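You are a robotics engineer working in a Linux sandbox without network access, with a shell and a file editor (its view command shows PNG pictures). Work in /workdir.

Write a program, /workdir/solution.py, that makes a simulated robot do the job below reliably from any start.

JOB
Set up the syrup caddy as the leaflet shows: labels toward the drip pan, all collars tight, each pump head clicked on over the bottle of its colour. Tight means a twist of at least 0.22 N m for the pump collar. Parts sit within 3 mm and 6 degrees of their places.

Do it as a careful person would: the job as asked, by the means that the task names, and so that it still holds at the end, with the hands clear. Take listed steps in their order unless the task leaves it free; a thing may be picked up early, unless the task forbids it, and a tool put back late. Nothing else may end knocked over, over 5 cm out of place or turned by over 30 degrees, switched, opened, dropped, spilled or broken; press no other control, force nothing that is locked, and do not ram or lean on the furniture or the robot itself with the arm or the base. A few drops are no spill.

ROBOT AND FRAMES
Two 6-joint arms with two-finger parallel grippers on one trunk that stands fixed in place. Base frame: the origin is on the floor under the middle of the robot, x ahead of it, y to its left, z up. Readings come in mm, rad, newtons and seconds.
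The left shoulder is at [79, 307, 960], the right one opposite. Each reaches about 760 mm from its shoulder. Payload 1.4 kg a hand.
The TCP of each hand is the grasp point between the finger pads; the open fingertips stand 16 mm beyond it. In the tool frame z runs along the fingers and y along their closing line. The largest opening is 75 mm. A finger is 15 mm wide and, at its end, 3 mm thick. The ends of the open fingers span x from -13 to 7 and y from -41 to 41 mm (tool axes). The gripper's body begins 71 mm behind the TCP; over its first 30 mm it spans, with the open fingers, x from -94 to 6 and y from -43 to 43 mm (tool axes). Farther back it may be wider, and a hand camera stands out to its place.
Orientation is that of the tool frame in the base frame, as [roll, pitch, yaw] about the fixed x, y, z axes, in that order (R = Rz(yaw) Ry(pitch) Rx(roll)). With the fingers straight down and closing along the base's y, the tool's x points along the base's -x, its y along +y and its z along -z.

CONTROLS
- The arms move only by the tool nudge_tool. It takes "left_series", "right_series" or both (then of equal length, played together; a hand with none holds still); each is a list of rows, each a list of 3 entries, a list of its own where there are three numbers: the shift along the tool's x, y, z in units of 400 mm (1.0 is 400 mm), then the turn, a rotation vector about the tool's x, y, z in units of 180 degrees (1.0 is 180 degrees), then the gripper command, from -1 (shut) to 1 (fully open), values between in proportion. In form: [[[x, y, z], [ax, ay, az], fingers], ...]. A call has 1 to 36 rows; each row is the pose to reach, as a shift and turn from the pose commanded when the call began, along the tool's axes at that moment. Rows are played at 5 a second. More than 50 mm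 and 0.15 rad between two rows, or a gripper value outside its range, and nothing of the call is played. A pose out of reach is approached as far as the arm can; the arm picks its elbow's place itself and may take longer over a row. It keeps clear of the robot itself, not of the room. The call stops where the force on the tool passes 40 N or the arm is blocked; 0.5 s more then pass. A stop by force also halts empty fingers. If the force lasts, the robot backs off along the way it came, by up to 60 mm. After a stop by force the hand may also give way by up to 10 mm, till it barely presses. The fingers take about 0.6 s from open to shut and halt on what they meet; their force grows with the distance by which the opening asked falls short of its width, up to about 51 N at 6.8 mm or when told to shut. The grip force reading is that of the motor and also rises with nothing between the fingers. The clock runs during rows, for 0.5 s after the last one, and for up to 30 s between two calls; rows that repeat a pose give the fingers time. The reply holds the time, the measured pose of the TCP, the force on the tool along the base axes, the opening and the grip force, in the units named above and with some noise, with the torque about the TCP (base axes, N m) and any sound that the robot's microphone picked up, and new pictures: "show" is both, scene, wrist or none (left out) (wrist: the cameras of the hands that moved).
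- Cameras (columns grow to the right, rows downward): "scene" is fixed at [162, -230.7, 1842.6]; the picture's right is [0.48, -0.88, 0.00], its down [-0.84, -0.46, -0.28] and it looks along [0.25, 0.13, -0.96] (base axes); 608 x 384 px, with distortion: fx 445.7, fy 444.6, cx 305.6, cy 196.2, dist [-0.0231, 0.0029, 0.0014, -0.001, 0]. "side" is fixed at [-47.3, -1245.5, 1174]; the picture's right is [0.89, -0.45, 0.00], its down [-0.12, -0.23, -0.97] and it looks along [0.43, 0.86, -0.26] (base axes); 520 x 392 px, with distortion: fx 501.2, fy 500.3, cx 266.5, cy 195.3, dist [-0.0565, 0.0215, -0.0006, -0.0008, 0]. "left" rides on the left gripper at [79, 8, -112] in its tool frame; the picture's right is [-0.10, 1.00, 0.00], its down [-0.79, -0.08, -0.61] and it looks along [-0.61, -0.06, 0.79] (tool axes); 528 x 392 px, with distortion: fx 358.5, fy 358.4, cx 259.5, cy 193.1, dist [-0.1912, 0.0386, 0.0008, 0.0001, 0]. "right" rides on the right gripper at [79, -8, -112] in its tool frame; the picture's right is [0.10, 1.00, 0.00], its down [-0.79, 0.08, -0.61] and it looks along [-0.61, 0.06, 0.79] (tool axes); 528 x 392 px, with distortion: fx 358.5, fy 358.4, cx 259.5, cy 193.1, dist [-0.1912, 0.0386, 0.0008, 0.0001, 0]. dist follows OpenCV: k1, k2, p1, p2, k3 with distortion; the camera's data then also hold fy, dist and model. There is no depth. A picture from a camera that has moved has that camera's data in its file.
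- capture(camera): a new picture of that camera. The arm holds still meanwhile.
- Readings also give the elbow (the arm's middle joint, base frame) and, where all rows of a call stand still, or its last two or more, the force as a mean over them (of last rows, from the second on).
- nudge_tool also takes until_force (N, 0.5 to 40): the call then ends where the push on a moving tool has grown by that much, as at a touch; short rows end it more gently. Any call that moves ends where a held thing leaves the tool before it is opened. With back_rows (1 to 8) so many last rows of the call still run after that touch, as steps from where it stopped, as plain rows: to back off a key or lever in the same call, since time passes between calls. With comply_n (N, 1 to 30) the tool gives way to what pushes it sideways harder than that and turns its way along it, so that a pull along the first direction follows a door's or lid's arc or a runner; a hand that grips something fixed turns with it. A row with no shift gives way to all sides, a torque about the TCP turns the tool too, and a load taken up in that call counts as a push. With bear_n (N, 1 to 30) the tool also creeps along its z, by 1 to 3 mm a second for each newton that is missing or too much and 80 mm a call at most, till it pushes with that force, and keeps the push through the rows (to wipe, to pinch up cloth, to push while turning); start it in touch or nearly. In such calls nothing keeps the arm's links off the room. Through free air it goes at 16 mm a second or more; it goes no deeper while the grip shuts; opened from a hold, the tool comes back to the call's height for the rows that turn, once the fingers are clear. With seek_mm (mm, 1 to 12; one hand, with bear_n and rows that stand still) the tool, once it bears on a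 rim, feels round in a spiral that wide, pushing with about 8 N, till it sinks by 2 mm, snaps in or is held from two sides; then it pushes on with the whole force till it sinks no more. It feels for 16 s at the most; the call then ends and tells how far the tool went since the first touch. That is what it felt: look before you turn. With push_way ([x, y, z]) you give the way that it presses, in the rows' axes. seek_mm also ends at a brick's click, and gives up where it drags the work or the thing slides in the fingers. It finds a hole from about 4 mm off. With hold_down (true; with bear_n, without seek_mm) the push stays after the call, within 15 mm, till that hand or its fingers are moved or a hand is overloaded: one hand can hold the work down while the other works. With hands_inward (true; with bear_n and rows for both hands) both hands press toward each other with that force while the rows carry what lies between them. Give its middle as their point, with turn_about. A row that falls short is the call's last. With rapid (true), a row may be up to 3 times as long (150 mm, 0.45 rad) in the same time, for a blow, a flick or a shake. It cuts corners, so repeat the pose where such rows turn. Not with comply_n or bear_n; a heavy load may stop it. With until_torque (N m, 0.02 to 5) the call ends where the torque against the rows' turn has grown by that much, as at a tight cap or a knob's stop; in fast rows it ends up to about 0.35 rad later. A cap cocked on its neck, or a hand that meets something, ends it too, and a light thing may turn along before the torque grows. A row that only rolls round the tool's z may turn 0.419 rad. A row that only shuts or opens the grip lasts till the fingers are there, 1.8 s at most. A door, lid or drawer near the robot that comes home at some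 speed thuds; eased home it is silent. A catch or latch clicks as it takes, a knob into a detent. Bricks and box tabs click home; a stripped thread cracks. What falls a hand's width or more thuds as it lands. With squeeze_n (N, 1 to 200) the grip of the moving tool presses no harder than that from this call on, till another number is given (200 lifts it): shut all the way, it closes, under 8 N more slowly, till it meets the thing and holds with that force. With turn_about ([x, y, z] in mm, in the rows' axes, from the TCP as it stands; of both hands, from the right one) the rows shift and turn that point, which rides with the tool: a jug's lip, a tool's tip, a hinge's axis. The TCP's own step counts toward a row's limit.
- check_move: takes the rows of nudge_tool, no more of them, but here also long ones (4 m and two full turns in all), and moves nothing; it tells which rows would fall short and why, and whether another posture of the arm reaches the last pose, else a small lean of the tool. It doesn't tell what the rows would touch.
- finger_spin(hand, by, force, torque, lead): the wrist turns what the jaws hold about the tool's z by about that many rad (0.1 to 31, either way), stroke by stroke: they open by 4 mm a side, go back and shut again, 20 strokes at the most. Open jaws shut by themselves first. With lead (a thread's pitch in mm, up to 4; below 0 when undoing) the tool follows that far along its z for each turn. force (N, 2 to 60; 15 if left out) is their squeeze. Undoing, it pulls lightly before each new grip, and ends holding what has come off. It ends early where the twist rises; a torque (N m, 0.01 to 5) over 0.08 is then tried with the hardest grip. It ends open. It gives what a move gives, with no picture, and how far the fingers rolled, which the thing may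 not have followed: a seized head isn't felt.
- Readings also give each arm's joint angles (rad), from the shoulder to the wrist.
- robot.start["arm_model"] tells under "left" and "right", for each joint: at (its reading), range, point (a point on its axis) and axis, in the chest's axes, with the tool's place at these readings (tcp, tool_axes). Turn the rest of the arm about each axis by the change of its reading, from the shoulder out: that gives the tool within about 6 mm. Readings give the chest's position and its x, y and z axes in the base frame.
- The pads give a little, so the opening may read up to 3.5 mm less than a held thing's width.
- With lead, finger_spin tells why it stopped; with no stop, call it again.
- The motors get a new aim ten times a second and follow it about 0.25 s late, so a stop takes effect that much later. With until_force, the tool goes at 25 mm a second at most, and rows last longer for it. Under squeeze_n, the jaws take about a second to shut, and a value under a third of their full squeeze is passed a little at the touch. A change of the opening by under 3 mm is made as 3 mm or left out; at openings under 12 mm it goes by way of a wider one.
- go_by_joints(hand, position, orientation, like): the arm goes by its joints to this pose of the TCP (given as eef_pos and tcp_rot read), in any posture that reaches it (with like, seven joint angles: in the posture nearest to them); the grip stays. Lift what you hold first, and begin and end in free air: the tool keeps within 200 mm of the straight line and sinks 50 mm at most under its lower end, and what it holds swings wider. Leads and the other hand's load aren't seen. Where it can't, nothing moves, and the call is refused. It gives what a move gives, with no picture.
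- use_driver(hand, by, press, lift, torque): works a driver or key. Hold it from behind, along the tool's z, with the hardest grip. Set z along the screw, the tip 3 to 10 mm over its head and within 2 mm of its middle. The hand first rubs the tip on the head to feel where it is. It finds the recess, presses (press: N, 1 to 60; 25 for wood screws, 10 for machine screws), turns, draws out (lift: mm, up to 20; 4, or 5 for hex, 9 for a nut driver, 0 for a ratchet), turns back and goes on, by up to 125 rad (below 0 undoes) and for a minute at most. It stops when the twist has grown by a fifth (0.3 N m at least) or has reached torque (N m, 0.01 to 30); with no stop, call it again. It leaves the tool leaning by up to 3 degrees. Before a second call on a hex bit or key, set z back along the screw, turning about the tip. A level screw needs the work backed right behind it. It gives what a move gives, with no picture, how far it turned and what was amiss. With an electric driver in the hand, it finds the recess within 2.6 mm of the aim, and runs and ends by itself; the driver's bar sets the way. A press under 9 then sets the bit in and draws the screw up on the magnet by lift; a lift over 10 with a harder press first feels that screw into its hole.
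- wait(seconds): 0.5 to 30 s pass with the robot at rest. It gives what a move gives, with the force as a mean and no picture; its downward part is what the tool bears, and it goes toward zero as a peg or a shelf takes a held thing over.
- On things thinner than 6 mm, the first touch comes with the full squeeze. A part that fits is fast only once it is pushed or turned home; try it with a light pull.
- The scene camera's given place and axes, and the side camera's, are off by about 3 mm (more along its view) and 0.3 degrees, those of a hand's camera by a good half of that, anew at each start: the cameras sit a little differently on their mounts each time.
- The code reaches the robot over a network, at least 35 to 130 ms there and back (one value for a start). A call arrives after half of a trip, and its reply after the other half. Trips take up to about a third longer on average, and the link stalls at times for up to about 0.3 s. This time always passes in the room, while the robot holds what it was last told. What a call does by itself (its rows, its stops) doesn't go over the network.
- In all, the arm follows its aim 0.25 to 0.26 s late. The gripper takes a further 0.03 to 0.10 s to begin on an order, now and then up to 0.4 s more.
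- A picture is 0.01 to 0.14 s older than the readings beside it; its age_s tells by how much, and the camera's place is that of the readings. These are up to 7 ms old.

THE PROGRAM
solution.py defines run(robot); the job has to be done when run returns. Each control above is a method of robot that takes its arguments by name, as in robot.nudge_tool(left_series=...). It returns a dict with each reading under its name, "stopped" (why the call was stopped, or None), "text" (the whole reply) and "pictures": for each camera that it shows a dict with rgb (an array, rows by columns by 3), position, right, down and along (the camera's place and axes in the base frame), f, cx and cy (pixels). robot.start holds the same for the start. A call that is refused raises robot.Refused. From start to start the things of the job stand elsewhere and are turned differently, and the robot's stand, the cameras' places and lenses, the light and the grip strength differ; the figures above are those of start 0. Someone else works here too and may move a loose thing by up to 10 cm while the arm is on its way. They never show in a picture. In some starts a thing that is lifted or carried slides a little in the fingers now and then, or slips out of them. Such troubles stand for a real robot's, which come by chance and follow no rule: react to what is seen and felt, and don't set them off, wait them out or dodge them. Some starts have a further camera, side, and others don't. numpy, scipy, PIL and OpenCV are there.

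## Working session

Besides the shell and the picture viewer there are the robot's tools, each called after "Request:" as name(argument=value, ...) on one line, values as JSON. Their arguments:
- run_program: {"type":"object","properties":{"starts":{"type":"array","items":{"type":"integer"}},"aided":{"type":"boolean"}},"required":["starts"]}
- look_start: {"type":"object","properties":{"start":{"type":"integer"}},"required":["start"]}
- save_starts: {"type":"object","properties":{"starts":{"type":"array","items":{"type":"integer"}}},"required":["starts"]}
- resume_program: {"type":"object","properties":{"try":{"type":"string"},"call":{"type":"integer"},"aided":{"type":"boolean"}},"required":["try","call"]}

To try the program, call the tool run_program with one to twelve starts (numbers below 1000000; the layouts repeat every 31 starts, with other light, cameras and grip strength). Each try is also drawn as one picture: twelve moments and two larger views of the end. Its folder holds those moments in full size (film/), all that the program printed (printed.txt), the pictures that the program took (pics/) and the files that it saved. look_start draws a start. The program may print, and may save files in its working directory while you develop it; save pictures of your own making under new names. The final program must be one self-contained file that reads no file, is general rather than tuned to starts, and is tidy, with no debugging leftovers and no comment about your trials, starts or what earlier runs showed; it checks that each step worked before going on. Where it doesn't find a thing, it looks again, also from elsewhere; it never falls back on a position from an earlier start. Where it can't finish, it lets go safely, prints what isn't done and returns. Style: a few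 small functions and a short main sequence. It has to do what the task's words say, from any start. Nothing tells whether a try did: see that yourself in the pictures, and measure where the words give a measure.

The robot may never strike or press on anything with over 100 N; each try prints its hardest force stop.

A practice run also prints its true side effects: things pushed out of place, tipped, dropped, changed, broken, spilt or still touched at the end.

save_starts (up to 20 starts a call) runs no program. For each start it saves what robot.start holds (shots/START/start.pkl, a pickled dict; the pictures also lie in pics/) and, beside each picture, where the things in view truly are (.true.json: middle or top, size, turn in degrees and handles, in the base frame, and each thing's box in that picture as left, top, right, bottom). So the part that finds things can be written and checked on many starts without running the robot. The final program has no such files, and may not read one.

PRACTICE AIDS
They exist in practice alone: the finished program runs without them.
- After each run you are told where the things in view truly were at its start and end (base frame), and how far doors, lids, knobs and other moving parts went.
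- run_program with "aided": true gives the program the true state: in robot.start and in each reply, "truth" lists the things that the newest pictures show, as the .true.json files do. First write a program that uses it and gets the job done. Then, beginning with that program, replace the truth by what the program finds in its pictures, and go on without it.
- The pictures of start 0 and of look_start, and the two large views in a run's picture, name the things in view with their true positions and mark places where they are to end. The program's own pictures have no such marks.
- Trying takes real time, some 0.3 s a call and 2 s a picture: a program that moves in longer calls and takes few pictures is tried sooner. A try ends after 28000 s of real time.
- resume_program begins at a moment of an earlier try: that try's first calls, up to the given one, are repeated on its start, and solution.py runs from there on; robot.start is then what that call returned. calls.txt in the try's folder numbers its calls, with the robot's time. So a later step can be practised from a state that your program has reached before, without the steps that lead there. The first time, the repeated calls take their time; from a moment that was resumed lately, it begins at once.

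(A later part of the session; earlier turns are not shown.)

View /workdir/view/a.png

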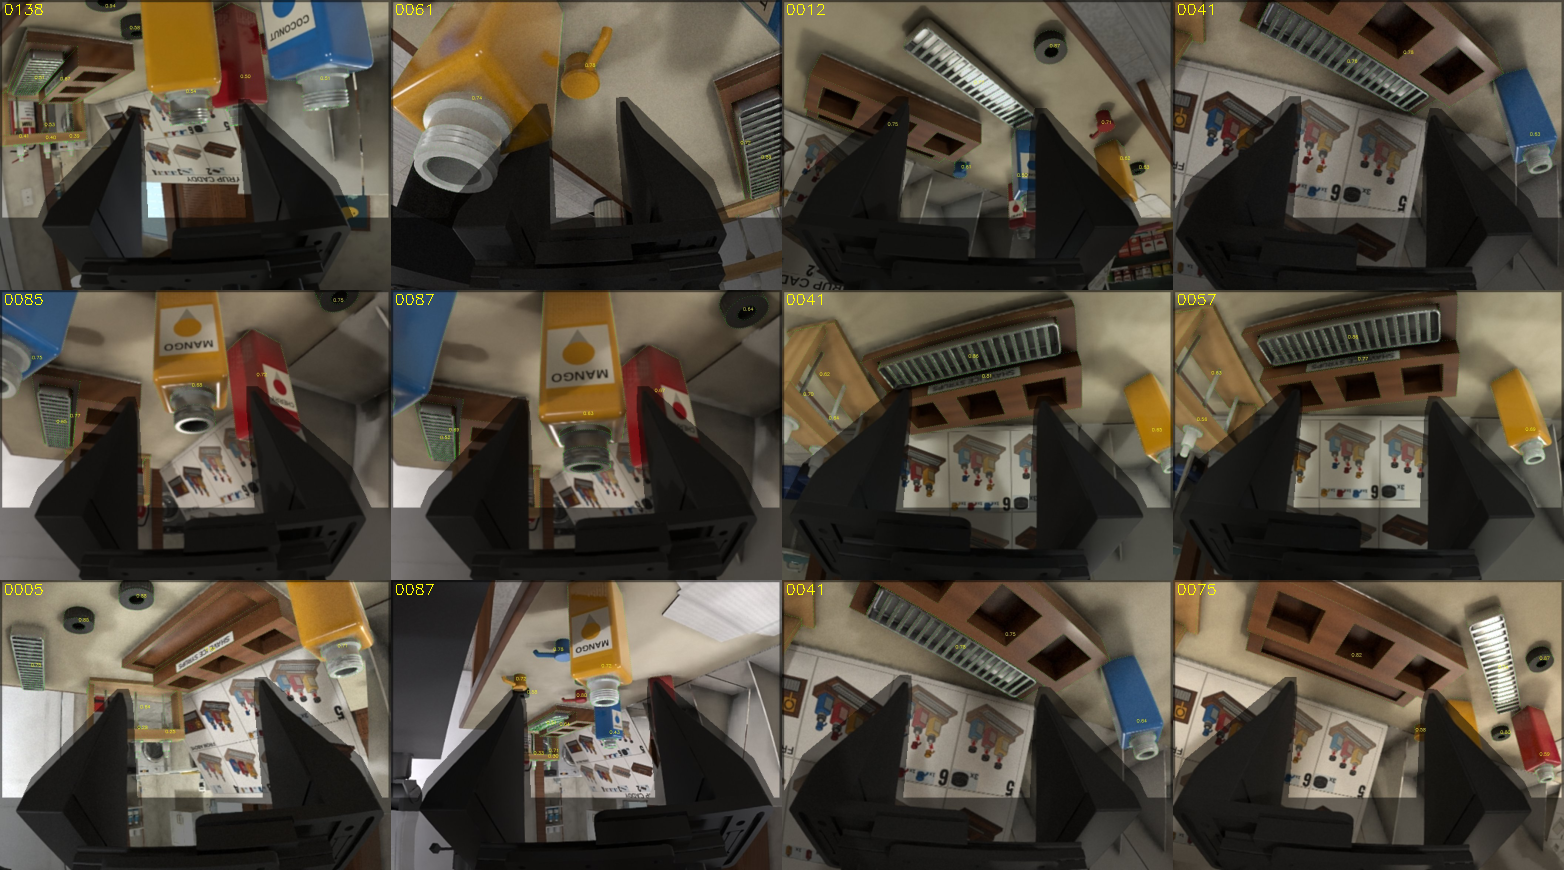

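```bash
cd /workdir && ls && wc -l src/*.py && cat mk.sh
```

```text
__pycache__
both.sh
cal009.pkl
common.py
dbg.py
dbg_run.py
e1.py
e10.py
e11.py
e12.py
e13.py
e2.py
e3.py
e4.py
e5.py
e6.py
e7.py
e8.py
e9.py
e_drop.py
e_jit.py
e_label.py
e_p238.py
e_pan.py
e_right.py
e_short.py
e_slide.py
ed.py
f.sh
fake.py
fault.py
k0.py
kin.py
lib0.py
load.py
mk.sh
mont.py
old
p1.py
p10.py
p2.py
p3.py
p4.py
p5.py
p6.py
p7.py
p8.py
p9.py
pans.pkl
pans_res.pkl
pics
refit.py
runs
shots
show.py
solution.py
src
start0
t1.py
t10.py
t11.py
t12.py
t13.py
t14.py
t15.py
t16.py
t17.py
t18.py
t19.py
t2.py
t20.py
t21.py
t22.py
t23.py
t24.py
t25.py
t26.py
t27.py
t28.py
t29.py
t3.py
t30.py
t31.py
t32.py
t33.py
t34.py
t35.py
t36.py
t37.py
t38.py
t39.py
t4.py
t40.py
t41.py
t42.py
t43.py
t44.py
t45.py
t46.py
t47.py
t48.py
t49.py
t5.py
t50.py
t51.py
t52.py
t53.py
t54.py
t55.py
t56.py
t57.py
t58.py
t59.py
t6.py
t60.py
t61.py
t62.py
t63.py
t7.py
t70.py
t71.py
t72.py
t73.py
t74.py
t75.py
t76.py
t77.py
t78.py
t79.py
t8.py
t80.py
t81.py
t82.py
t83.py
t84.py
t85.py
t86.py
t87.py
t88.py
t89.py
t9.py
t90.py
t91.py
t92.py
t93.py
t94.py
t95.py
t9lib.py
v206.png
v70.png
view
vis.py
zoom.py
  129 src/10_geometry.py
  146 src/20_shapes.py
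  283 src/30_belief.py
  156 src/40_find.py
  168 src/50_arm.py
  119 src/60_plan.py
  250 src/70_cell.py
  125 src/75_moves.py
  576 src/80_steps.py
   45 src/85_recover.py
   84 src/90_main.py
 2081 total
#!/bin/bash
# ./mk.sh eN.py : experiment build (no main);  ./mk.sh dbg : main + logging;  ./mk.sh : final build
if [ "$1" = dbg ]; then cat src/*.py dbg.py dbg_run.py > solution.py
elif [ -n "$1" ]; then cat src/[1-8]*.py dbg.py $1 > solution.py; else cat src/*.py > solution.py; fi
python3 -m py_compile solution.py && wc -l solution.py
```

```bash
cd /workdir && cat t94.py && cat e_pan.py && cat dbg_run.py
```

```text
exec(open('/workdir/t32.py').read().split("class C")[0])
def steel(pic,which):
    P=pic.paints
    return [P['pan'],np.maximum(P['pan'],P['pump']),1-np.max([P['caddy'],P['table']],0)][which]
def ends(pic,T,others,img):
    tot=0
    for s in (-1,1):
        for xs,sign in (((90,93,96,99),1),((104,107,110),-1)):
            pts=np.array([[s*x,y,18.] for x in xs for y in range(-14,15,4)]);seen=pic.shows(T,pts,others)
            tot+=sign*(np.where(seen,pic.read(img,pic.pixels(carry(T,pts))),.4).mean())/2
    return tot
res={}
for f,kind in pickle.load(open('pans.pkl','rb')):
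    d=pickle.load(open(f,'rb'));S=d['post'];B,pic=picture_of(d);back=inv(S['cam'])
    pan=[T for k,c,T,*_ in S['things'] if k=='pan'][0];others=[(SHAPES[k],back@T) for k,c,T,*_ in S['things'] if k!='pan']
    ag=np.array([pic.agreement(pic.grain,*pic.trace(SHAPES['pan'],back@pan@flat(11*k),others,1)[:2]) for k in range(-4,5)])
    cs=[np.array([ends(pic,back@pan@flat(11*k),others,steel(pic,w)) for k in range(-4,5)]) for w in range(3)]
    res[f]=kind,ag,cs
    if kind=='view': print(f[5:],np.round((ag-ag[4])*100).astype(int),np.round(cs[1]*100).astype(int))
pickle.dump(res,open('pans_res.pkl','wb'))
for kind in ('table','caddy'):
    for name,get in [('edge',lambda a,c:a)]+[('c%d'%w,lambda a,c,w=w:c[w]) for w in range(3)]:
        m=np.sort([get(a,c)[4]-np.delete(get(a,c),4).max() for k,a,c in res.values() if k==kind]);print(kind,name,len(m),m[:8],np.median(m).round(2))

del STEPS[1:]
INJ=[]
def inject(r,c,t,m):
    if t.kind=='pan' and m.final and not INJ:
        k=int(abs(SPY[0].start['left_eef_pos'][0])*10)%6;d=[22,-22,33,-33,22,-22][k];INJ.append(d)
        t.guess=t.guess@flat(d);say('INJECT',d)
hook('pick',None,inject)
hook('view_pan',None,lambda r,c:say('VIEW',(untwist(inv(flat(*RECESS))@c.pan.local()@flat(yaw=np.pi*(c.pan.local()[0,0]<0)))*[1,1,1,57,57,57]).round(1),brief(c.pan)))

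CELL=[None];AIM=[None];FIT=[None];LAST=[None]
def hook(name,before=None,after=None,owner=None):
    f=getattr(owner,name) if owner else globals()[name]
    def g(*a,**k):
        if before: before(*a,**k)
        r=f(*a,**k)
        if after: after(r,*a,**k)
        return r
    g.__name__=name
    if owner: setattr(owner,name,g)
    else: globals()[name]=g
def rel():
    f=FIT[0];return (untwist(inv(f.seat())@f.thing.pose())*[1,1,1,57.3,57.3,57.3]).round(1)
def flush():
    if LAST[0]:
        n,pic,arm,pre=LAST[0];LAST[0]=None;c=CELL[0]
        pickle.dump(dict(pre=pre,post=snapshot(c,pic.camera,arm),data=pic.data,truth=SPY[0].truth),open('o/%04d.pkl'%n,'wb'))
        cv2.imwrite('o/%04d.jpg'%n,overlay(pic,c.things,2),[1,85])
def took(pic,arm):
    c=CELL[0];LAST[0]=SPY[0].n,pic,arm,snapshot(c,pic.camera,arm)
def looked(r,c,arm):
    flush();t=arm.held or AIM[0]
    if t: say('  look',brief(t),'| caddy',c.caddy.agreement,*(['rel',rel()] if FIT[0] and arm.held else []),*([t.faces] if t.kind=='bottle' else []))
def listing(*a):
    flush()
    for t in CELL[0].parts: say('    ',brief(t),*([t.faces] if t.kind=='bottle' else []))
class Pk(pickle.Pickler):
    def persistent_id(s,o): return 'spy' if isinstance(o,Spy) else o.__name__ if isinstance(o,type) and globals().get(o.__name__) is o else None
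class Unpk(pickle.Unpickler):
    def persistent_load(s,k): return SPY[0] if k=='spy' else globals()[k]
def dump(c):
    with open('o/%04d.cell'%SPY[0].n,'wb') as f: Pk(f).dump(c)
def install_hooks():
    hook('__init__',None,lambda r,c,robot:CELL.__setitem__(0,c),Cell)
    hook('picture',None,took,Arm);hook('overview',None,lambda pic,c:took(pic,None),Cell);hook('look',None,looked,Cell)
    hook('send',lambda *a,**k:flush(),None,Arm)
    hook('find',None,lambda r,pic,form,g,*a:say('  find',form,g[0].colour,[(round(float(s),2),*T[:2,3].astype(int).tolist()) for s,_,T in sorted(r,key=lambda v:-v[0])[:2]],'was',None if g[0].lost else g[0].pose()[:2,3],g[0].agreement) if SPY[0].clock>15 or form!='lying bottle' and max([v[0] for v in r]+[0])<1.1 else 0)
    hook('calibrate',lambda c,a:listing() if a.s>0 else 0,lambda r,c,a:say('cal',a.side,c.belief.x[a.zero]*1000,[round(float(t.agreement),2) for t in c.things if t.agreement is not None]))
    hook('survey',None,lambda r,c:(listing(),say('bounds',c.low,c.high,c.sides)))
    hook('attempt',lambda c,name,*a:(say('==',name,'real %d cpu %d'%(time.time()-T0,time.process_time())),dump(c)))
    hook('reach_for',lambda c,arm,t,*a:(AIM.__setitem__(0,t),FIT.__setitem__(0,None)),lambda r,c,arm,t,target,o:say('  reached miss',arm.miss(target())))
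    hook('pick',lambda c,t,m:say('pick',t.name,m.arm.side,'tilt',round(np.degrees(tilt_of(m.start@GRASPS[t.form][m.grip]))),'cost',m.cost,'to',m.end[:3,3].round()),lambda r,c,t,m:say('  picked w',m.arm.opening))
    hook('set_down',lambda *a:FIT.__setitem__(0,None))
    hook('__init__',lambda f,*a:FIT.__setitem__(0,f),None,Fitting);hook('stand_up',lambda c,b:b.toppled and say('stand up',b.name,b.form));hook('refit',lambda c,h,T:say('refit',brief(h)))
    hook('carry_out',None,lambda r,f:say('  fitted',rel(),state(f.arm)),Fitting)
    hook('line_up',None,lambda r,f,*a:say('  lined',rel()),Fitting)
    hook('height',None,lambda r,f:say('   h',rel()),Fitting)
    hook('bear',None,lambda r,a,T,f:say('  bear',f,rel(),state(a)),Arm)
    hook('follow',None,lambda r,a,path,forces=0,**k:say('   f',np.array(forces) if np.ndim(forces)==1 else '',rel() if FIT[0] and a.held else '',state(a)) if np.ndim(forces)==1 else say('   tw',state(a)) if len(path)==1 and a.grip==-1 and not a.held else 0,Arm)
    hook('drag',lambda c,g:say('drag',(g-c.caddy.pose())[:2,3]),lambda r,c,g:say('  dragged, off',(g-c.caddy.pose())[:2,3],'over',float(overreach(c,c.caddy.pose()))))
    hook('strokes',None,lambda r,*a:say('strokes',r[0].side,np.degrees([r[1],r[2][0],r[2][-1]])))
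    hook('front_face',None,lambda r,c,b:say('front',r,b.faces,'label yaw',np.degrees(yaw_of(b.pose()@quarter(r))),brief(b)))
    hook('__init__',lambda e,*a:'torque grew' in str(a) or say('XX',*a),None,Failed)
real_run=run
def run(robot):
    os.makedirs('o',exist_ok=True);SPY[0]=Spy(robot);install_hooks()
    try:
        if 'RESUME' in globals():
            c=CELL[0]=Unpk(open(RESUME[0],'rb')).load();SPY[0].reply=robot.start
            for name,st in STEPS[RESUME[1]]:
                if not attempt(c,name,free_hands,find_lost,st): break
            attempt(c,'retire',free_hands,Cell.retire)
        else: real_run(SPY[0])
        SPY[0].capture(camera='scene');listing()
    except Exception: say(traceback.format_exc());raise
```

```bash
cd /workdir && cat src/80_steps.py
```

```text
# ---------------------------------------------------------------- picking up and setting down

SQUEEZE = {"pan": 30, "bottle": 40, "pump": 30, "collar": 30, "head": 200}


def confirm(cell, thing, expected):
    """Makes sure that the last picture showed a thing about where it was expected."""
    if thing.agreement is None or thing.missing:
        if thing.parent:
            cell.belief.loosen(thing.slot, spread(3, 3, 0.02, 0.05))
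            look_at(cell, carry(thing.pose(), thing.shape.middle), 300)
        if thing.missing or not thing.parent:
            (thing.base if thing.base.missing else thing).lose()
        raise Failed(f"the {thing.name} does not show where it was")
    off = untwist(inv(expected) @ thing.pose())
    if norm(off[:3]) > 12 or abs(off[5]) > 0.3:
        raise Failed(f"the {thing.name} has moved")


def reach_for(cell, arm, thing, target, opening):
    """Brings the open hand to the pose that target() gives, looking twice at the thing on the way."""
    expected = thing.pose()
    cell.travel(arm, backed_off(target(), 55), opening)
    cell.look(arm)
    confirm(cell, thing, expected)
    arm.glide([backed_off(target(), 24)], 14)
    cell.look(arm)
    confirm(cell, thing, expected)
    arm.settle(backed_off(target(), 24), within=3)
    arm.glide([target()], 9)
    if arm.miss(target())[2] < -7:
        arm.glide([backed_off(target(), 55)], 14)
        thing.caution *= 5
        raise Failed(f"the hand meets something on its way to the {thing.name}")
    arm.settle(target(), within=1.5, tries=2)


def gripped(arm, thing):
    return -7.5 < arm.opening - GRIP_WIDTH[thing.kind] < 3


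def take_hold(arm, thing, turn):
    """Lets a gripped part ride on the hand: the pads have centred it and set it upright between them."""
    T = inv(arm.pose()) @ thing.pose() @ turn
    axis = unit(T[:3, 2] * [1, 0, 1])
    T[:3, :3] = rot(np.cross(T[:3, 2], axis)) @ T[:3, :3]
    if thing.kind in ("pan", "bottle"):
        T = T @ flat(yaw=np.pi / 4 - (np.arctan2(T[1, 0], T[1, 1]) + np.pi / 4) % (np.pi / 2))
    T[1, 3] = 0
    thing.note_seat()
    thing.put(T, spread(1.2, 1.2, 0.015, 0.03), arm)
    arm.held, thing.form = thing, thing.kind


def grip(cell, thing, arm, grasp, start):
    """Grips a part; start is that one of its like-looking poses to which the grasp belongs."""
    turn, opening = inv(thing.pose()) @ start, GRIP_WIDTH[thing.kind] + max(finger_room(thing), 5)
    reach_for(cell, arm, thing, lambda: thing.pose() @ turn @ grasp, opening)
    arm.fingers(0, squeeze_n=SQUEEZE[thing.kind])
    if not gripped(arm, thing):
        raise Failed(f"the fingers missed the {thing.name}")
    take_hold(arm, thing, turn)


def pick(cell, thing, move):
    rise = lift_of(thing)
    grip(cell, thing, move.arm, GRASPS[thing.form][move.grip], move.start)
    move.arm.glide([shifted(move.arm.pose(), UP * rise)], 12)


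def look_holding(cell, arm):
    if not gripped(arm, arm.held):
        raise Failed(f"the {arm.held.name} has left the fingers")
    cell.look(arm)


def check_caddy(cell):
    """Makes sure that the last picture showed the caddy, or something on it, where it was."""
    measured = [t for t in cell.things if t.base is cell.caddy and t.agreement is not None]
    if measured and all(t.missing for t in measured):
        cell.caddy.lose()
        raise Failed("the caddy has moved")


def open_and_withdraw(arm, opening):
    arm.relax()
    arm.held = None
    arm.fingers(opening)
    arm.glide([backed_off(arm.pose(), 55)], 14)


def let_go(cell, arm, parent, T, doubt, room):
    """Opens the fingers by room, draws back and checks that the part is at the pose T on its parent."""
    thing = arm.held
    thing.put(T, doubt, parent)
    open_and_withdraw(arm, arm.opening + room)
    expected = thing.pose()
    cell.look(arm)
    confirm(cell, thing, expected)


def set_down(cell, arm, spot):
    thing = arm.held
    cell.travel(arm, shifted(spot @ inv(thing.local()), UP * 20))
    look_holding(cell, arm)
    T = spot @ inv(thing.local())
    arm.glide([shifted(T, UP * 6)], 8)
    arm.follow(arm.line([shifted(T, UP * -2)], 3), -1.5 * UP)
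    thing.form = max(FORMS[thing.kind], key=lambda form: SHAPES[form].rest[2, :3] @ spot[2, :3])
    P = thing.pose() @ inv(SHAPES[thing.form].rest)
    let_go(cell, arm, None, flat(*P[:2, 3], TABLE, yaw_of(P)), spread(2 + 2 * thing.toppled, 0.3, 0.002, 0.04), 16)


def put_down(cell, arm, place):
    """Leaves the held part at a place on the table, or a pump in the rack."""
    if arm.held.kind == "pump" and place[2, 2] > 0.9:
        T = inv(cell.rack.pose()) @ place
        arm.held.seats.append((cell.rack, T))
        Fitting(cell, arm, lambda: cell.rack.pose() @ T).carry_out()
        let_go(cell, arm, cell.rack, T, spread(1.5, 1, 0.02, 0), 12)
    else:
        set_down(cell, arm, place)


def move_aside(cell, thing, move):
    """Carries out a move to a resting place; tells whether there was one."""
    if move:
        pick(cell, thing, move)
        put_down(cell, move.arm, move.end)
    return bool(move)


def with_room(cell, thing, plan, kept=()):
    """The move that plan() gives. If it gives none, the small parts that hinder one are first moved aside."""
    move = plan()
    if move:
        return move
    loose = [t for t in cell.things if t.parent is None and t not in (thing, cell.caddy, cell.rack, cell.pan)]
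    with supposing(dict.fromkeys(loose)):
        move = plan()
    for other in loose:
        if move and hinders(other, thing, move):
            move_aside(cell, other, stopover(cell, other, kept=[*kept, (SHAPES[thing.kind], move.end)]))
    return plan()


def stand_up(cell, thing):
    """Turns a part that has toppled, move by move, till it is upright."""
    for _ in range(5):
        if not thing.toppled or not move_aside(cell, thing, with_room(cell, thing, lambda: righting_move(cell, thing))):
            break
    if thing.toppled:
        raise Failed(f"there is no way to stand the {thing.name} up")


def fetch(cell, thing, goal):
    """Gets a part into a grip in which it can be put at goal(); gives the arm and the turn it will have there."""
    stand_up(cell, thing)
    for _ in range(4):
        move = with_room(cell, thing, lambda: next_move(cell, thing, goal()))
        if move and move.final:
            turn = inv(goal()) @ move.end
            pick(cell, thing, move)
            return move.arm, turn
        if not move_aside(cell, thing, move):
            break
    raise Failed(f"there is no way to reach the {thing.name} or its place")


# ---------------------------------------------------------------- fitting parts together

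RIMS = {"pan": [(7, 0)], "bottle": [(30, 0)], "pump": [(100, 0), (28, 72)], "collar": [(38, 0), (11, 15)],
        "head": [(12, 0)]}
PECKS = [(0, 0), (0, 0), (1.5, 0), (-1.5, 0), (0, 1.5), (0, -1.5)]
SEATED = {"pan": spread(0.7, 1, 0.005, 0.004), "bottle": spread(0.8, 0.7, 0.004, 0.03),
          "pump": spread(0.7, 1, 0.01, 0), "collar": spread(0.7, 1.5, 0.01, 0), "head": spread(0.5, 1, 0.01, 0.07)}


class Fitting:
    """A held part on its way into the seat whose pose seat() gives."""

    def __init__(self, cell, arm, seat):
        self.cell, self.arm, self.thing, self.seat = cell, arm, arm.held, seat

    def at(self, height, x=0.0, y=0.0):
        return self.seat() @ flat(x, y, height) @ inv(self.thing.local())

    def offset(self, lead=0):
        """Where the part's axis, at the height lead, is from the seat."""
        return carry(inv(self.seat()) @ self.thing.pose(), UP * lead)

    def height(self):
        return self.offset()[2]

    def line_up(self, target, lead=0):
        """Brings the part just over a rim, to target(gap), minding its axis at the height lead."""
        self.arm.glide([target(9)], 8)
        look_holding(self.cell, self.arm)
        check_caddy(self.cell)
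        point = carry(self.thing.local(), UP * lead)
        self.arm.settle(target(9), point, 1, 2)
        self.arm.glide([target(4)], 2.5)
        self.arm.settle(target(4), point, 0.7, 2)

    def passes(self, rim, T):
        """Whether the part sinks past a rim under a light push; a head then has to stand a firm one."""
        head = self.thing.kind == "head"
        for force in (5, 9) if head else (4,):
            if self.height() > rim - 4:
                self.arm.press(T, -force * UP)
        return self.height() < rim - 4 and (not head or self.push())

    def enter(self, rim, lead):
        """Gets the part past a rim that it meets at that height, trying round about if it lands on it."""
        drift = np.zeros(2)
        for peck in PECKS:
            x, y = peck - drift
            self.line_up(lambda gap: self.at(rim + gap, x, y), lead)
            self.arm.follow(self.arm.line([self.at(rim - 6, x, y)], 1.5))
            drift += (self.offset(lead)[:2] - peck) / 2
            if self.passes(rim, self.at(rim - 6, x, y)):
                return
            self.arm.relax()
        raise Failed(f"the {self.thing.name} does not go in")

    def sink(self):
        for rim, lead in RIMS[self.thing.kind]:
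            self.enter(rim, lead)
        self.arm.follow(self.arm.line([self.at(-2)], 3))
        for force in (2, 5, 5):
            self.arm.press(self.at(-2), -force * UP)
            if self.height() < 2.5:
                return
        raise Failed(f"the {self.thing.name} does not go all the way down")

    def dip(self):
        """Dips the pan's front edge into the recess, slides it to the wall and lays the pan flat."""
        turn = flat(yaw=np.pi * (self.seat()[:3, 1] @ self.cell.caddy.pose()[:3, 1] < 0))

        def edge_at(x, y, z, roll=DIP):
            dipped = pose(rot([roll, 0, 0]), (x, y - 20, z)) @ flat(0, 20)
            return self.seat() @ turn @ dipped @ turn @ inv(self.thing.local())

        for y in (3, 4.5, 2):
            self.line_up(lambda gap: edge_at(0, y, 7 + gap))
            axes = (self.seat() @ turn)[:3, :3]
            for place, force in (((0, y, 1), (0, 0, -2)), ((3, y, 1), (2, 0, -2)), ((-3, y, 1), (-2, 0, -2)),
                                 ((0, -1.5, 1), (0, -2.5, -2)), ((0, -1, -1, 0), (0, -1.5, -3))):
                self.arm.follow(self.arm.line([edge_at(*place)], 2), axes @ force)
            for sideways in ((0, 0), (2, 1), (-2, -1), (2, -1), (-2, 1)):
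                self.arm.press(self.at(-1.5), axes @ (*sideways, -3))
                if self.height() < 1.5:
                    return
            self.arm.relax()
        raise Failed("the pan does not go into its recess")

    def push(self):
        """Pushes a head till it snaps on, as long as it is on its stem; tells whether it is."""
        self.arm.heard, on_stem = "", True
        with suppress(Stopped):
            for force in (14, 22, 30, 30):
                if on_stem and "snap" not in self.arm.heard:
                    self.arm.bear(self.at(0), force)
                    on_stem = -12 < self.height() < 5.5
            self.arm.resume()
        self.thing.clicked = "snap" in self.arm.heard
        if self.height() < -12:
            raise Failed(f"the {self.thing.name} has slid off its stem")
        return on_stem or self.thing.clicked

    def carry_out(self):
        """Takes the part to its seat and fits it; draws it out again if it does not go in."""
        kind, seat = self.thing.kind, self.seat()
        self.cell.travel(self.arm, self.at(WAY_IN[kind] + 4))
        try:
            if kind == "head":
                self.enter(*RIMS[kind][0])
            elif kind == "pan":
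                self.dip()
            else:
                self.sink()
        except Failed:
            self.arm.relax()
            self.arm.glide([shifted(self.arm.pose(), UP * (seat[2, 3] + WAY_IN[kind] - self.thing.pose()[2, 3]))], 8)
            raise


def sits(thing, parent, T):
    """Whether a part is at the pose T on its parent, or at one that looks the same."""
    if thing.parent is not parent:
        return False
    off, turns, leeway = inv(T) @ thing.local(), TURNS[thing.kind], 3.5 if thing.kind == "head" else 5
    return norm(off[:3, 3]) < 3 and abs(wrap(yaw_of(off) * turns)) / turns < leeway * DEG


def install(cell, thing, parent, T):
    """Puts a part into its seat, which has the pose T on the parent."""
    if sits(thing, parent, T):
        return
    arm, turn = fetch(cell, thing, lambda: parent.pose() @ T)
    thing.seats.append((parent, T @ turn))
    Fitting(cell, arm, lambda: parent.pose() @ T @ turn).carry_out()
    let_go(cell, arm, parent, T @ turn, SEATED[thing.kind], 5 if thing is cell.pan else 12)
    if not sits(thing, parent, T):
        raise Failed(f"the {thing.name} does not sit right")


def view_pan(cell):
    """Measures the pan from afar. Its bars all look alike, so it is also tried some bars farther along."""
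    pan = cell.pan
    pan.put(pan.local(), spread(4, 2, 0.02, 0.02), pan.parent)
    picture = look_at(cell, pan.pose()[:3, 3], 300)
    confirm(cell, pan, pan.pose())
    T, others = pan.relative(picture.camera)[0], around(picture, pan, cell.things)

    def score(bars):
        uv, across = picture.trace(pan.shape, T @ flat(bars * BAR_PITCH), others, 1)[:2]
        return picture.agreement(picture.grain, uv, across) - 0.018 * np.sqrt(abs(bars))

    pan.guess = pan.guess @ flat(max(range(-4, 5), key=score) * BAR_PITCH)


def refit(cell, head, T):
    """Takes a new grip on a head that sits on its stem, turns it to the pose T and pushes it home."""
    pump, hold = head.parent, cheapest(puts_of(cell, head, head.pose()))
    if not hold:
        raise Failed(f"there is no way to reach the {head.name}")
    grip(cell, head, hold.arm, GRASPS["head"][hold.grip], hold.pose)
    fitting = Fitting(cell, hold.arm, lambda: pump.pose() @ T)
    hold.arm.follow(hold.arm.line([fitting.at(fitting.height())], 4))
    if not head.clicked:
        fitting.push()
    let_go(cell, hold.arm, pump, T, SEATED["head"], 12)


def view_faces(cell, bottle, faces):
    """Has a hand look at one of these faces of a bottle; tells whether a hand could."""
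    T, views = bottle.pose(), []
    for cost, arm, view in viewpoints(cell, carry(T, UP * 65), 260, cell.arms):
        back = inv(view @ arm.camera.guess)
        for k in faces:
            hidden = any(shape.hides(carry(inv(P) @ T @ quarter(k), LABEL), inv(back @ P)[:3, 3]).mean() > 0.3
                         for shape, P in cell.obstacles(bottle))
            if facing(back @ T @ quarter(k)) > 0.35 and not hidden:
                views.append((cost - 4 * facing(back @ T @ quarter(k)), arm, view))
    if views:
        cell.travel(*cheapest(views)[1:], 75)
        cell.look(cell.active)
    return bool(views)


def front_face(cell, bottle):
    """The face that bears a bottle's label; the hands look round the bottle, or move it, till that is clear."""
    stand_up(cell, bottle)
    for attempt in range(6):
        faces = label_candidates(bottle)
        if len(faces) == 1:
            return faces[0]
        if attempt == 3 or not view_faces(cell, bottle, faces):
            move_aside(cell, bottle, stopover(cell, bottle))
    raise Failed(f"the label of the {bottle.name} is not to be seen")


# ---------------------------------------------------------------- screwing a collar on

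PITCH, MOST_TURN = 2.0, 26
TIGHT = 0.45  # N m as read: the 0.22 that is asked for, and room for the joints' friction


def strokes(cell, collar):
    """The arm, its lean and the longest run of headings (falling) through which it can turn a collar."""
    place, obstacles, runs = collar.pose()[:3, 3] + UP * TIP_HEIGHT["collar"], cell.obstacles(collar), []
    yaws = np.arange(180, -181, -10) * DEG
    for arm in cell.arms:
        for tilt in (15, 10, 20, 25, 30, 35, 40):
            poses = [by_tip(place, yaw, tilt * DEG) for yaw in yaws]
            good = np.array([arm.slack(T) > 0.2 and arm.slack(backed_off(T, 55)) > 0.03 for T in poses])
            good &= clearance(obstacles, poses, hand_balls(48)) > 2
            for span in np.split(np.arange(len(yaws)), np.flatnonzero(np.diff(good)) + 1):
                if good[span[0]] and len(span) > 3:
                    runs.append((abs(tilt - 15) / 4 - len(span) - (arm is cell.active), arm, tilt * DEG, yaws[span]))
    if not runs:
        raise Failed("there is no room to turn the collar")
    return cheapest(runs)[1:]


class Screwing:
    """A hand that turns a collar, stroke by stroke."""

    def __init__(self, cell, collar):
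        self.collar = collar
        self.arm, self.tilt, yaws = strokes(cell, collar)
        self.first, self.middle, self.last = yaws[0], yaws[len(yaws) // 2], yaws[-1]

    def at(self, yaw):
        return by_tip(self.collar.pose()[:3, 3] + UP * TIP_HEIGHT["collar"], yaw, self.tilt)

    def arc(self, a, b):
        return [self.at(yaw) for yaw in np.linspace(a, b, int(abs(a - b) / 0.125) + 2)[1:]]

    def swing_back(self, yaw):
        self.arm.fingers(48)
        self.arm.follow(self.arc(yaw, self.first))
        self.arm.settle(self.at(self.first), within=2, tries=1)

    def end_stroke(self):
        """Notes how far the collar has gone down its thread, and swings back for the next stroke."""
        turned = (self.first - yaw_of(self.arm.pose()) + 0.3) % (2 * np.pi) - 0.3
        self.collar.guess = shifted(self.collar.guess, -UP * turned * PITCH / (2 * np.pi))
        self.swing_back(self.first - turned)

    def run_down(self):
        """A stroke with a light grip; tells whether the collar has met its seat."""
        self.arm.fingers(0, squeeze_n=14)
        if not gripped(self.arm, self.collar):
            raise Failed("the fingers missed the collar")
        try:
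            self.arm.follow(self.arc(self.first, self.last), until_torque=0.15)
        except Stopped:
            return True
        return False

    def wrench(self):
        """A short stroke with the hardest grip; tells whether it has reached the full twist."""
        self.arm.fingers(0, squeeze_n=200)
        for yaw in np.arange(self.first, max(self.last, self.first - 60 * DEG), -6 * DEG)[1:]:
            self.arm.follow([self.at(yaw)])
            if self.arm.moment[2] > TIGHT:
                return True
        return False


def tighten(cell, collar):
    """Runs a collar down its thread, then twists it tight."""
    hand = Screwing(cell, collar)
    reach_for(cell, hand.arm, collar, lambda: hand.at(hand.middle), 50)
    hand.swing_back(hand.middle)
    for _ in range(int(MOST_TURN / (hand.first - hand.last)) + 4):
        if hand.run_down():
            hand.end_stroke()
            if hand.wrench():
                break
        hand.end_stroke()
    else:
        raise Failed("the collar does not get tight")
    open_and_withdraw(hand.arm, 48)
    cell.belief.loosen(collar.slot, spread(0.5, 1.5, 0.01, 0))
    cell.belief.loosen(collar.parent.slot, spread(0.6, 0, 0.003, 0.04))
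    cell.look(hand.arm)


# ---------------------------------------------------------------- bringing the caddy within reach

CADDY_GRASPS = [by_tip((x, 28, 28), yaw * DEG, tilt * DEG) for x in (-39, 39) for yaw in (90, 270)
                for tilt in (25, 35, 45)]


def distance_out(place, arms):
    return min(np.hypot(place[0] - 60, place[1] - 300 * arm.s) for arm in arms)


def pan_puts(cell, T):
    """The ways to put the pan in if the caddy stood at the pose T."""
    with supposing({cell.caddy: T}):
        return puts_of(cell, cell.pan, T @ flat(*RECESS))


def overreach(cell, T):
    """By about how much the caddy at the pose T stands too far off for the hands to fit the next parts."""
    if cell.pan.parent is not cell.caddy:
        return 30 * max(min([hold.cost for hold in pan_puts(cell, T)] + [10]) - 2.5, 0)
    pockets = carry(T, np.array(list(POCKETS.values()), float))
    by_rack = [min(cell.arms, key=lambda arm: distance_out(cell.rack.pose()[:2, 3], [arm]))]
    return max(0, *(max(distance_out(p, cell.arms) - 465, distance_out(p, by_rack) - 560) for p in pockets))


def sweep(cell, goal):
    return [cell.caddy.pose()] + between(cell.caddy.pose(), goal, 20, 1)


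def in_the_way(cell, goal):
    """The loose things that the caddy would come near on its way to the goal."""
    backs, found = [inv(T) for T in sweep(cell, goal)], []
    for thing in cell.things:
        if thing.parent is None and thing is not cell.caddy:
            rim = carry(thing.pose(), thing.shape.footprint)
            gaps = cell.caddy.shape.distance(np.stack([carry(back, rim) for back in backs])).min(1)
            if gaps.min() < min(20, gaps[0] - 3):
                found.append(thing)
    return found


def near_place(cell, fixed):
    """The best place for the caddy: within easy reach, well on the table, and with little in the way."""
    T = cell.caddy.pose()
    best = 3 * overreach(cell, T), T
    for x, y in sorted(((x, y) for x in range(0, -261, -15) for y in range(-200, 201, 20)), key=norm):
        goal, cost = shifted(T, (x, y, 0)), 20 + 0.15 * np.hypot(x, y)
        corner = carry(goal, cell.caddy.shape.footprint).min(0)
        if cost < best[0] and goal[0, 3] > 330 and corner[0] > cell.low[0] + 20 and corner[1] > cell.sides[0] - 30:
            cost += sum(np.inf if t in fixed else 100 if t is cell.pan else 45 for t in in_the_way(cell, goal))
            if cost < best[0]:
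                best = cheapest([best, (cost + 3 * overreach(cell, shifted(goal, (8, 0, 0))), goal)])
    return best[1]


def caddy_hold(cell, goal):
    """The arm and the grasp with which the caddy can be taken all the way to the goal."""
    obstacles, options = cell.obstacles(*[t for t in cell.things if t.rests_on(cell.caddy)]), []
    for arm in cell.arms:
        for grasp in CADDY_GRASPS:
            path = [T @ grasp for T in sweep(cell, goal)]
            path += [backed_off(path[0], 55), backed_off(path[-1], 55)]
            gap = clearance(obstacles, path, hand_balls(46)).min()
            options.append((strain(arm, path) + 20 / max(gap, 1e-3) + abs(tilt_of(grasp) - 0.7), arm, grasp))
    cost, arm, grasp = cheapest(options)
    if cost > 20:
        raise Failed("no hand can get at the caddy")
    return arm, grasp


def haul(arm, caddy, shift):
    """Eases the gripped caddy's weight and pulls it along, the harder the more it trails."""
    end, way, pull = shifted(arm.pose(), shift), unit(shift), 5.0
    for _ in range(int(norm(shift) / 30) + 6):
        left = arm.miss(end) @ way
        if left < 8 or not gripped(arm, caddy):
            break
        aim = shifted(end, -way * max(left - 30, 0))
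        arm.follow(arm.line([aim], 6), 5 * UP + pull * way)
        pull = np.clip(pull + 0.1 * arm.miss(aim) @ way, 0, 14)


def drag(cell, goal):
    """Takes the caddy by a wall between two pockets and slides it to the goal."""
    caddy, (arm, grasp) = cell.caddy, caddy_hold(cell, goal)
    reach_for(cell, arm, caddy, lambda: caddy.pose() @ grasp, 46)
    arm.fingers(0, squeeze_n=200)
    if not gripped(arm, caddy):
        caddy.lose()
        raise Failed("the fingers missed the caddy")
    try:
        haul(arm, caddy, (goal[:3, 3] - caddy.pose()[:3, 3]) * [1, 1, 0])
    finally:
        arm.relax()
        T = flat(yaw=yaw_of(arm.pose()) - yaw_of(grasp))
        place = carry(arm.pose(), TIP) - carry(T @ grasp, TIP)
        caddy.put(shifted(T, [*place[:2], TABLE]), spread(5, 0.3, 0.002, 0.04))
    open_and_withdraw(arm, 46)
    expected = caddy.pose()
    cell.look(arm)
    confirm(cell, caddy, expected)
    look_at(cell, caddy.pose()[:3, 3], 340, [arm])


def clear_away(cell, thing, goal):
    """Moves a part off the caddy's way to the goal; tells whether there was room for it."""
    kept = [(cell.caddy.shape, T) for T in sweep(cell, goal)]
    puts = pan_puts(cell, goal) if thing is cell.pan else ()
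    return move_aside(cell, thing, with_room(cell, thing, lambda: stopover(cell, thing, puts, kept), kept))


def bring_near(cell):
    """Clears the way and slides the caddy to where the hands can work over it."""
    fixed = [cell.rack]
    for _ in range(10):
        goal = near_place(cell, fixed)
        if np.allclose(goal, cell.caddy.pose()):
            return
        blocking = in_the_way(cell, goal)
        if not blocking:
            drag(cell, goal)
        elif not clear_away(cell, blocking[0], goal):
            fixed.append(blocking[0])
```

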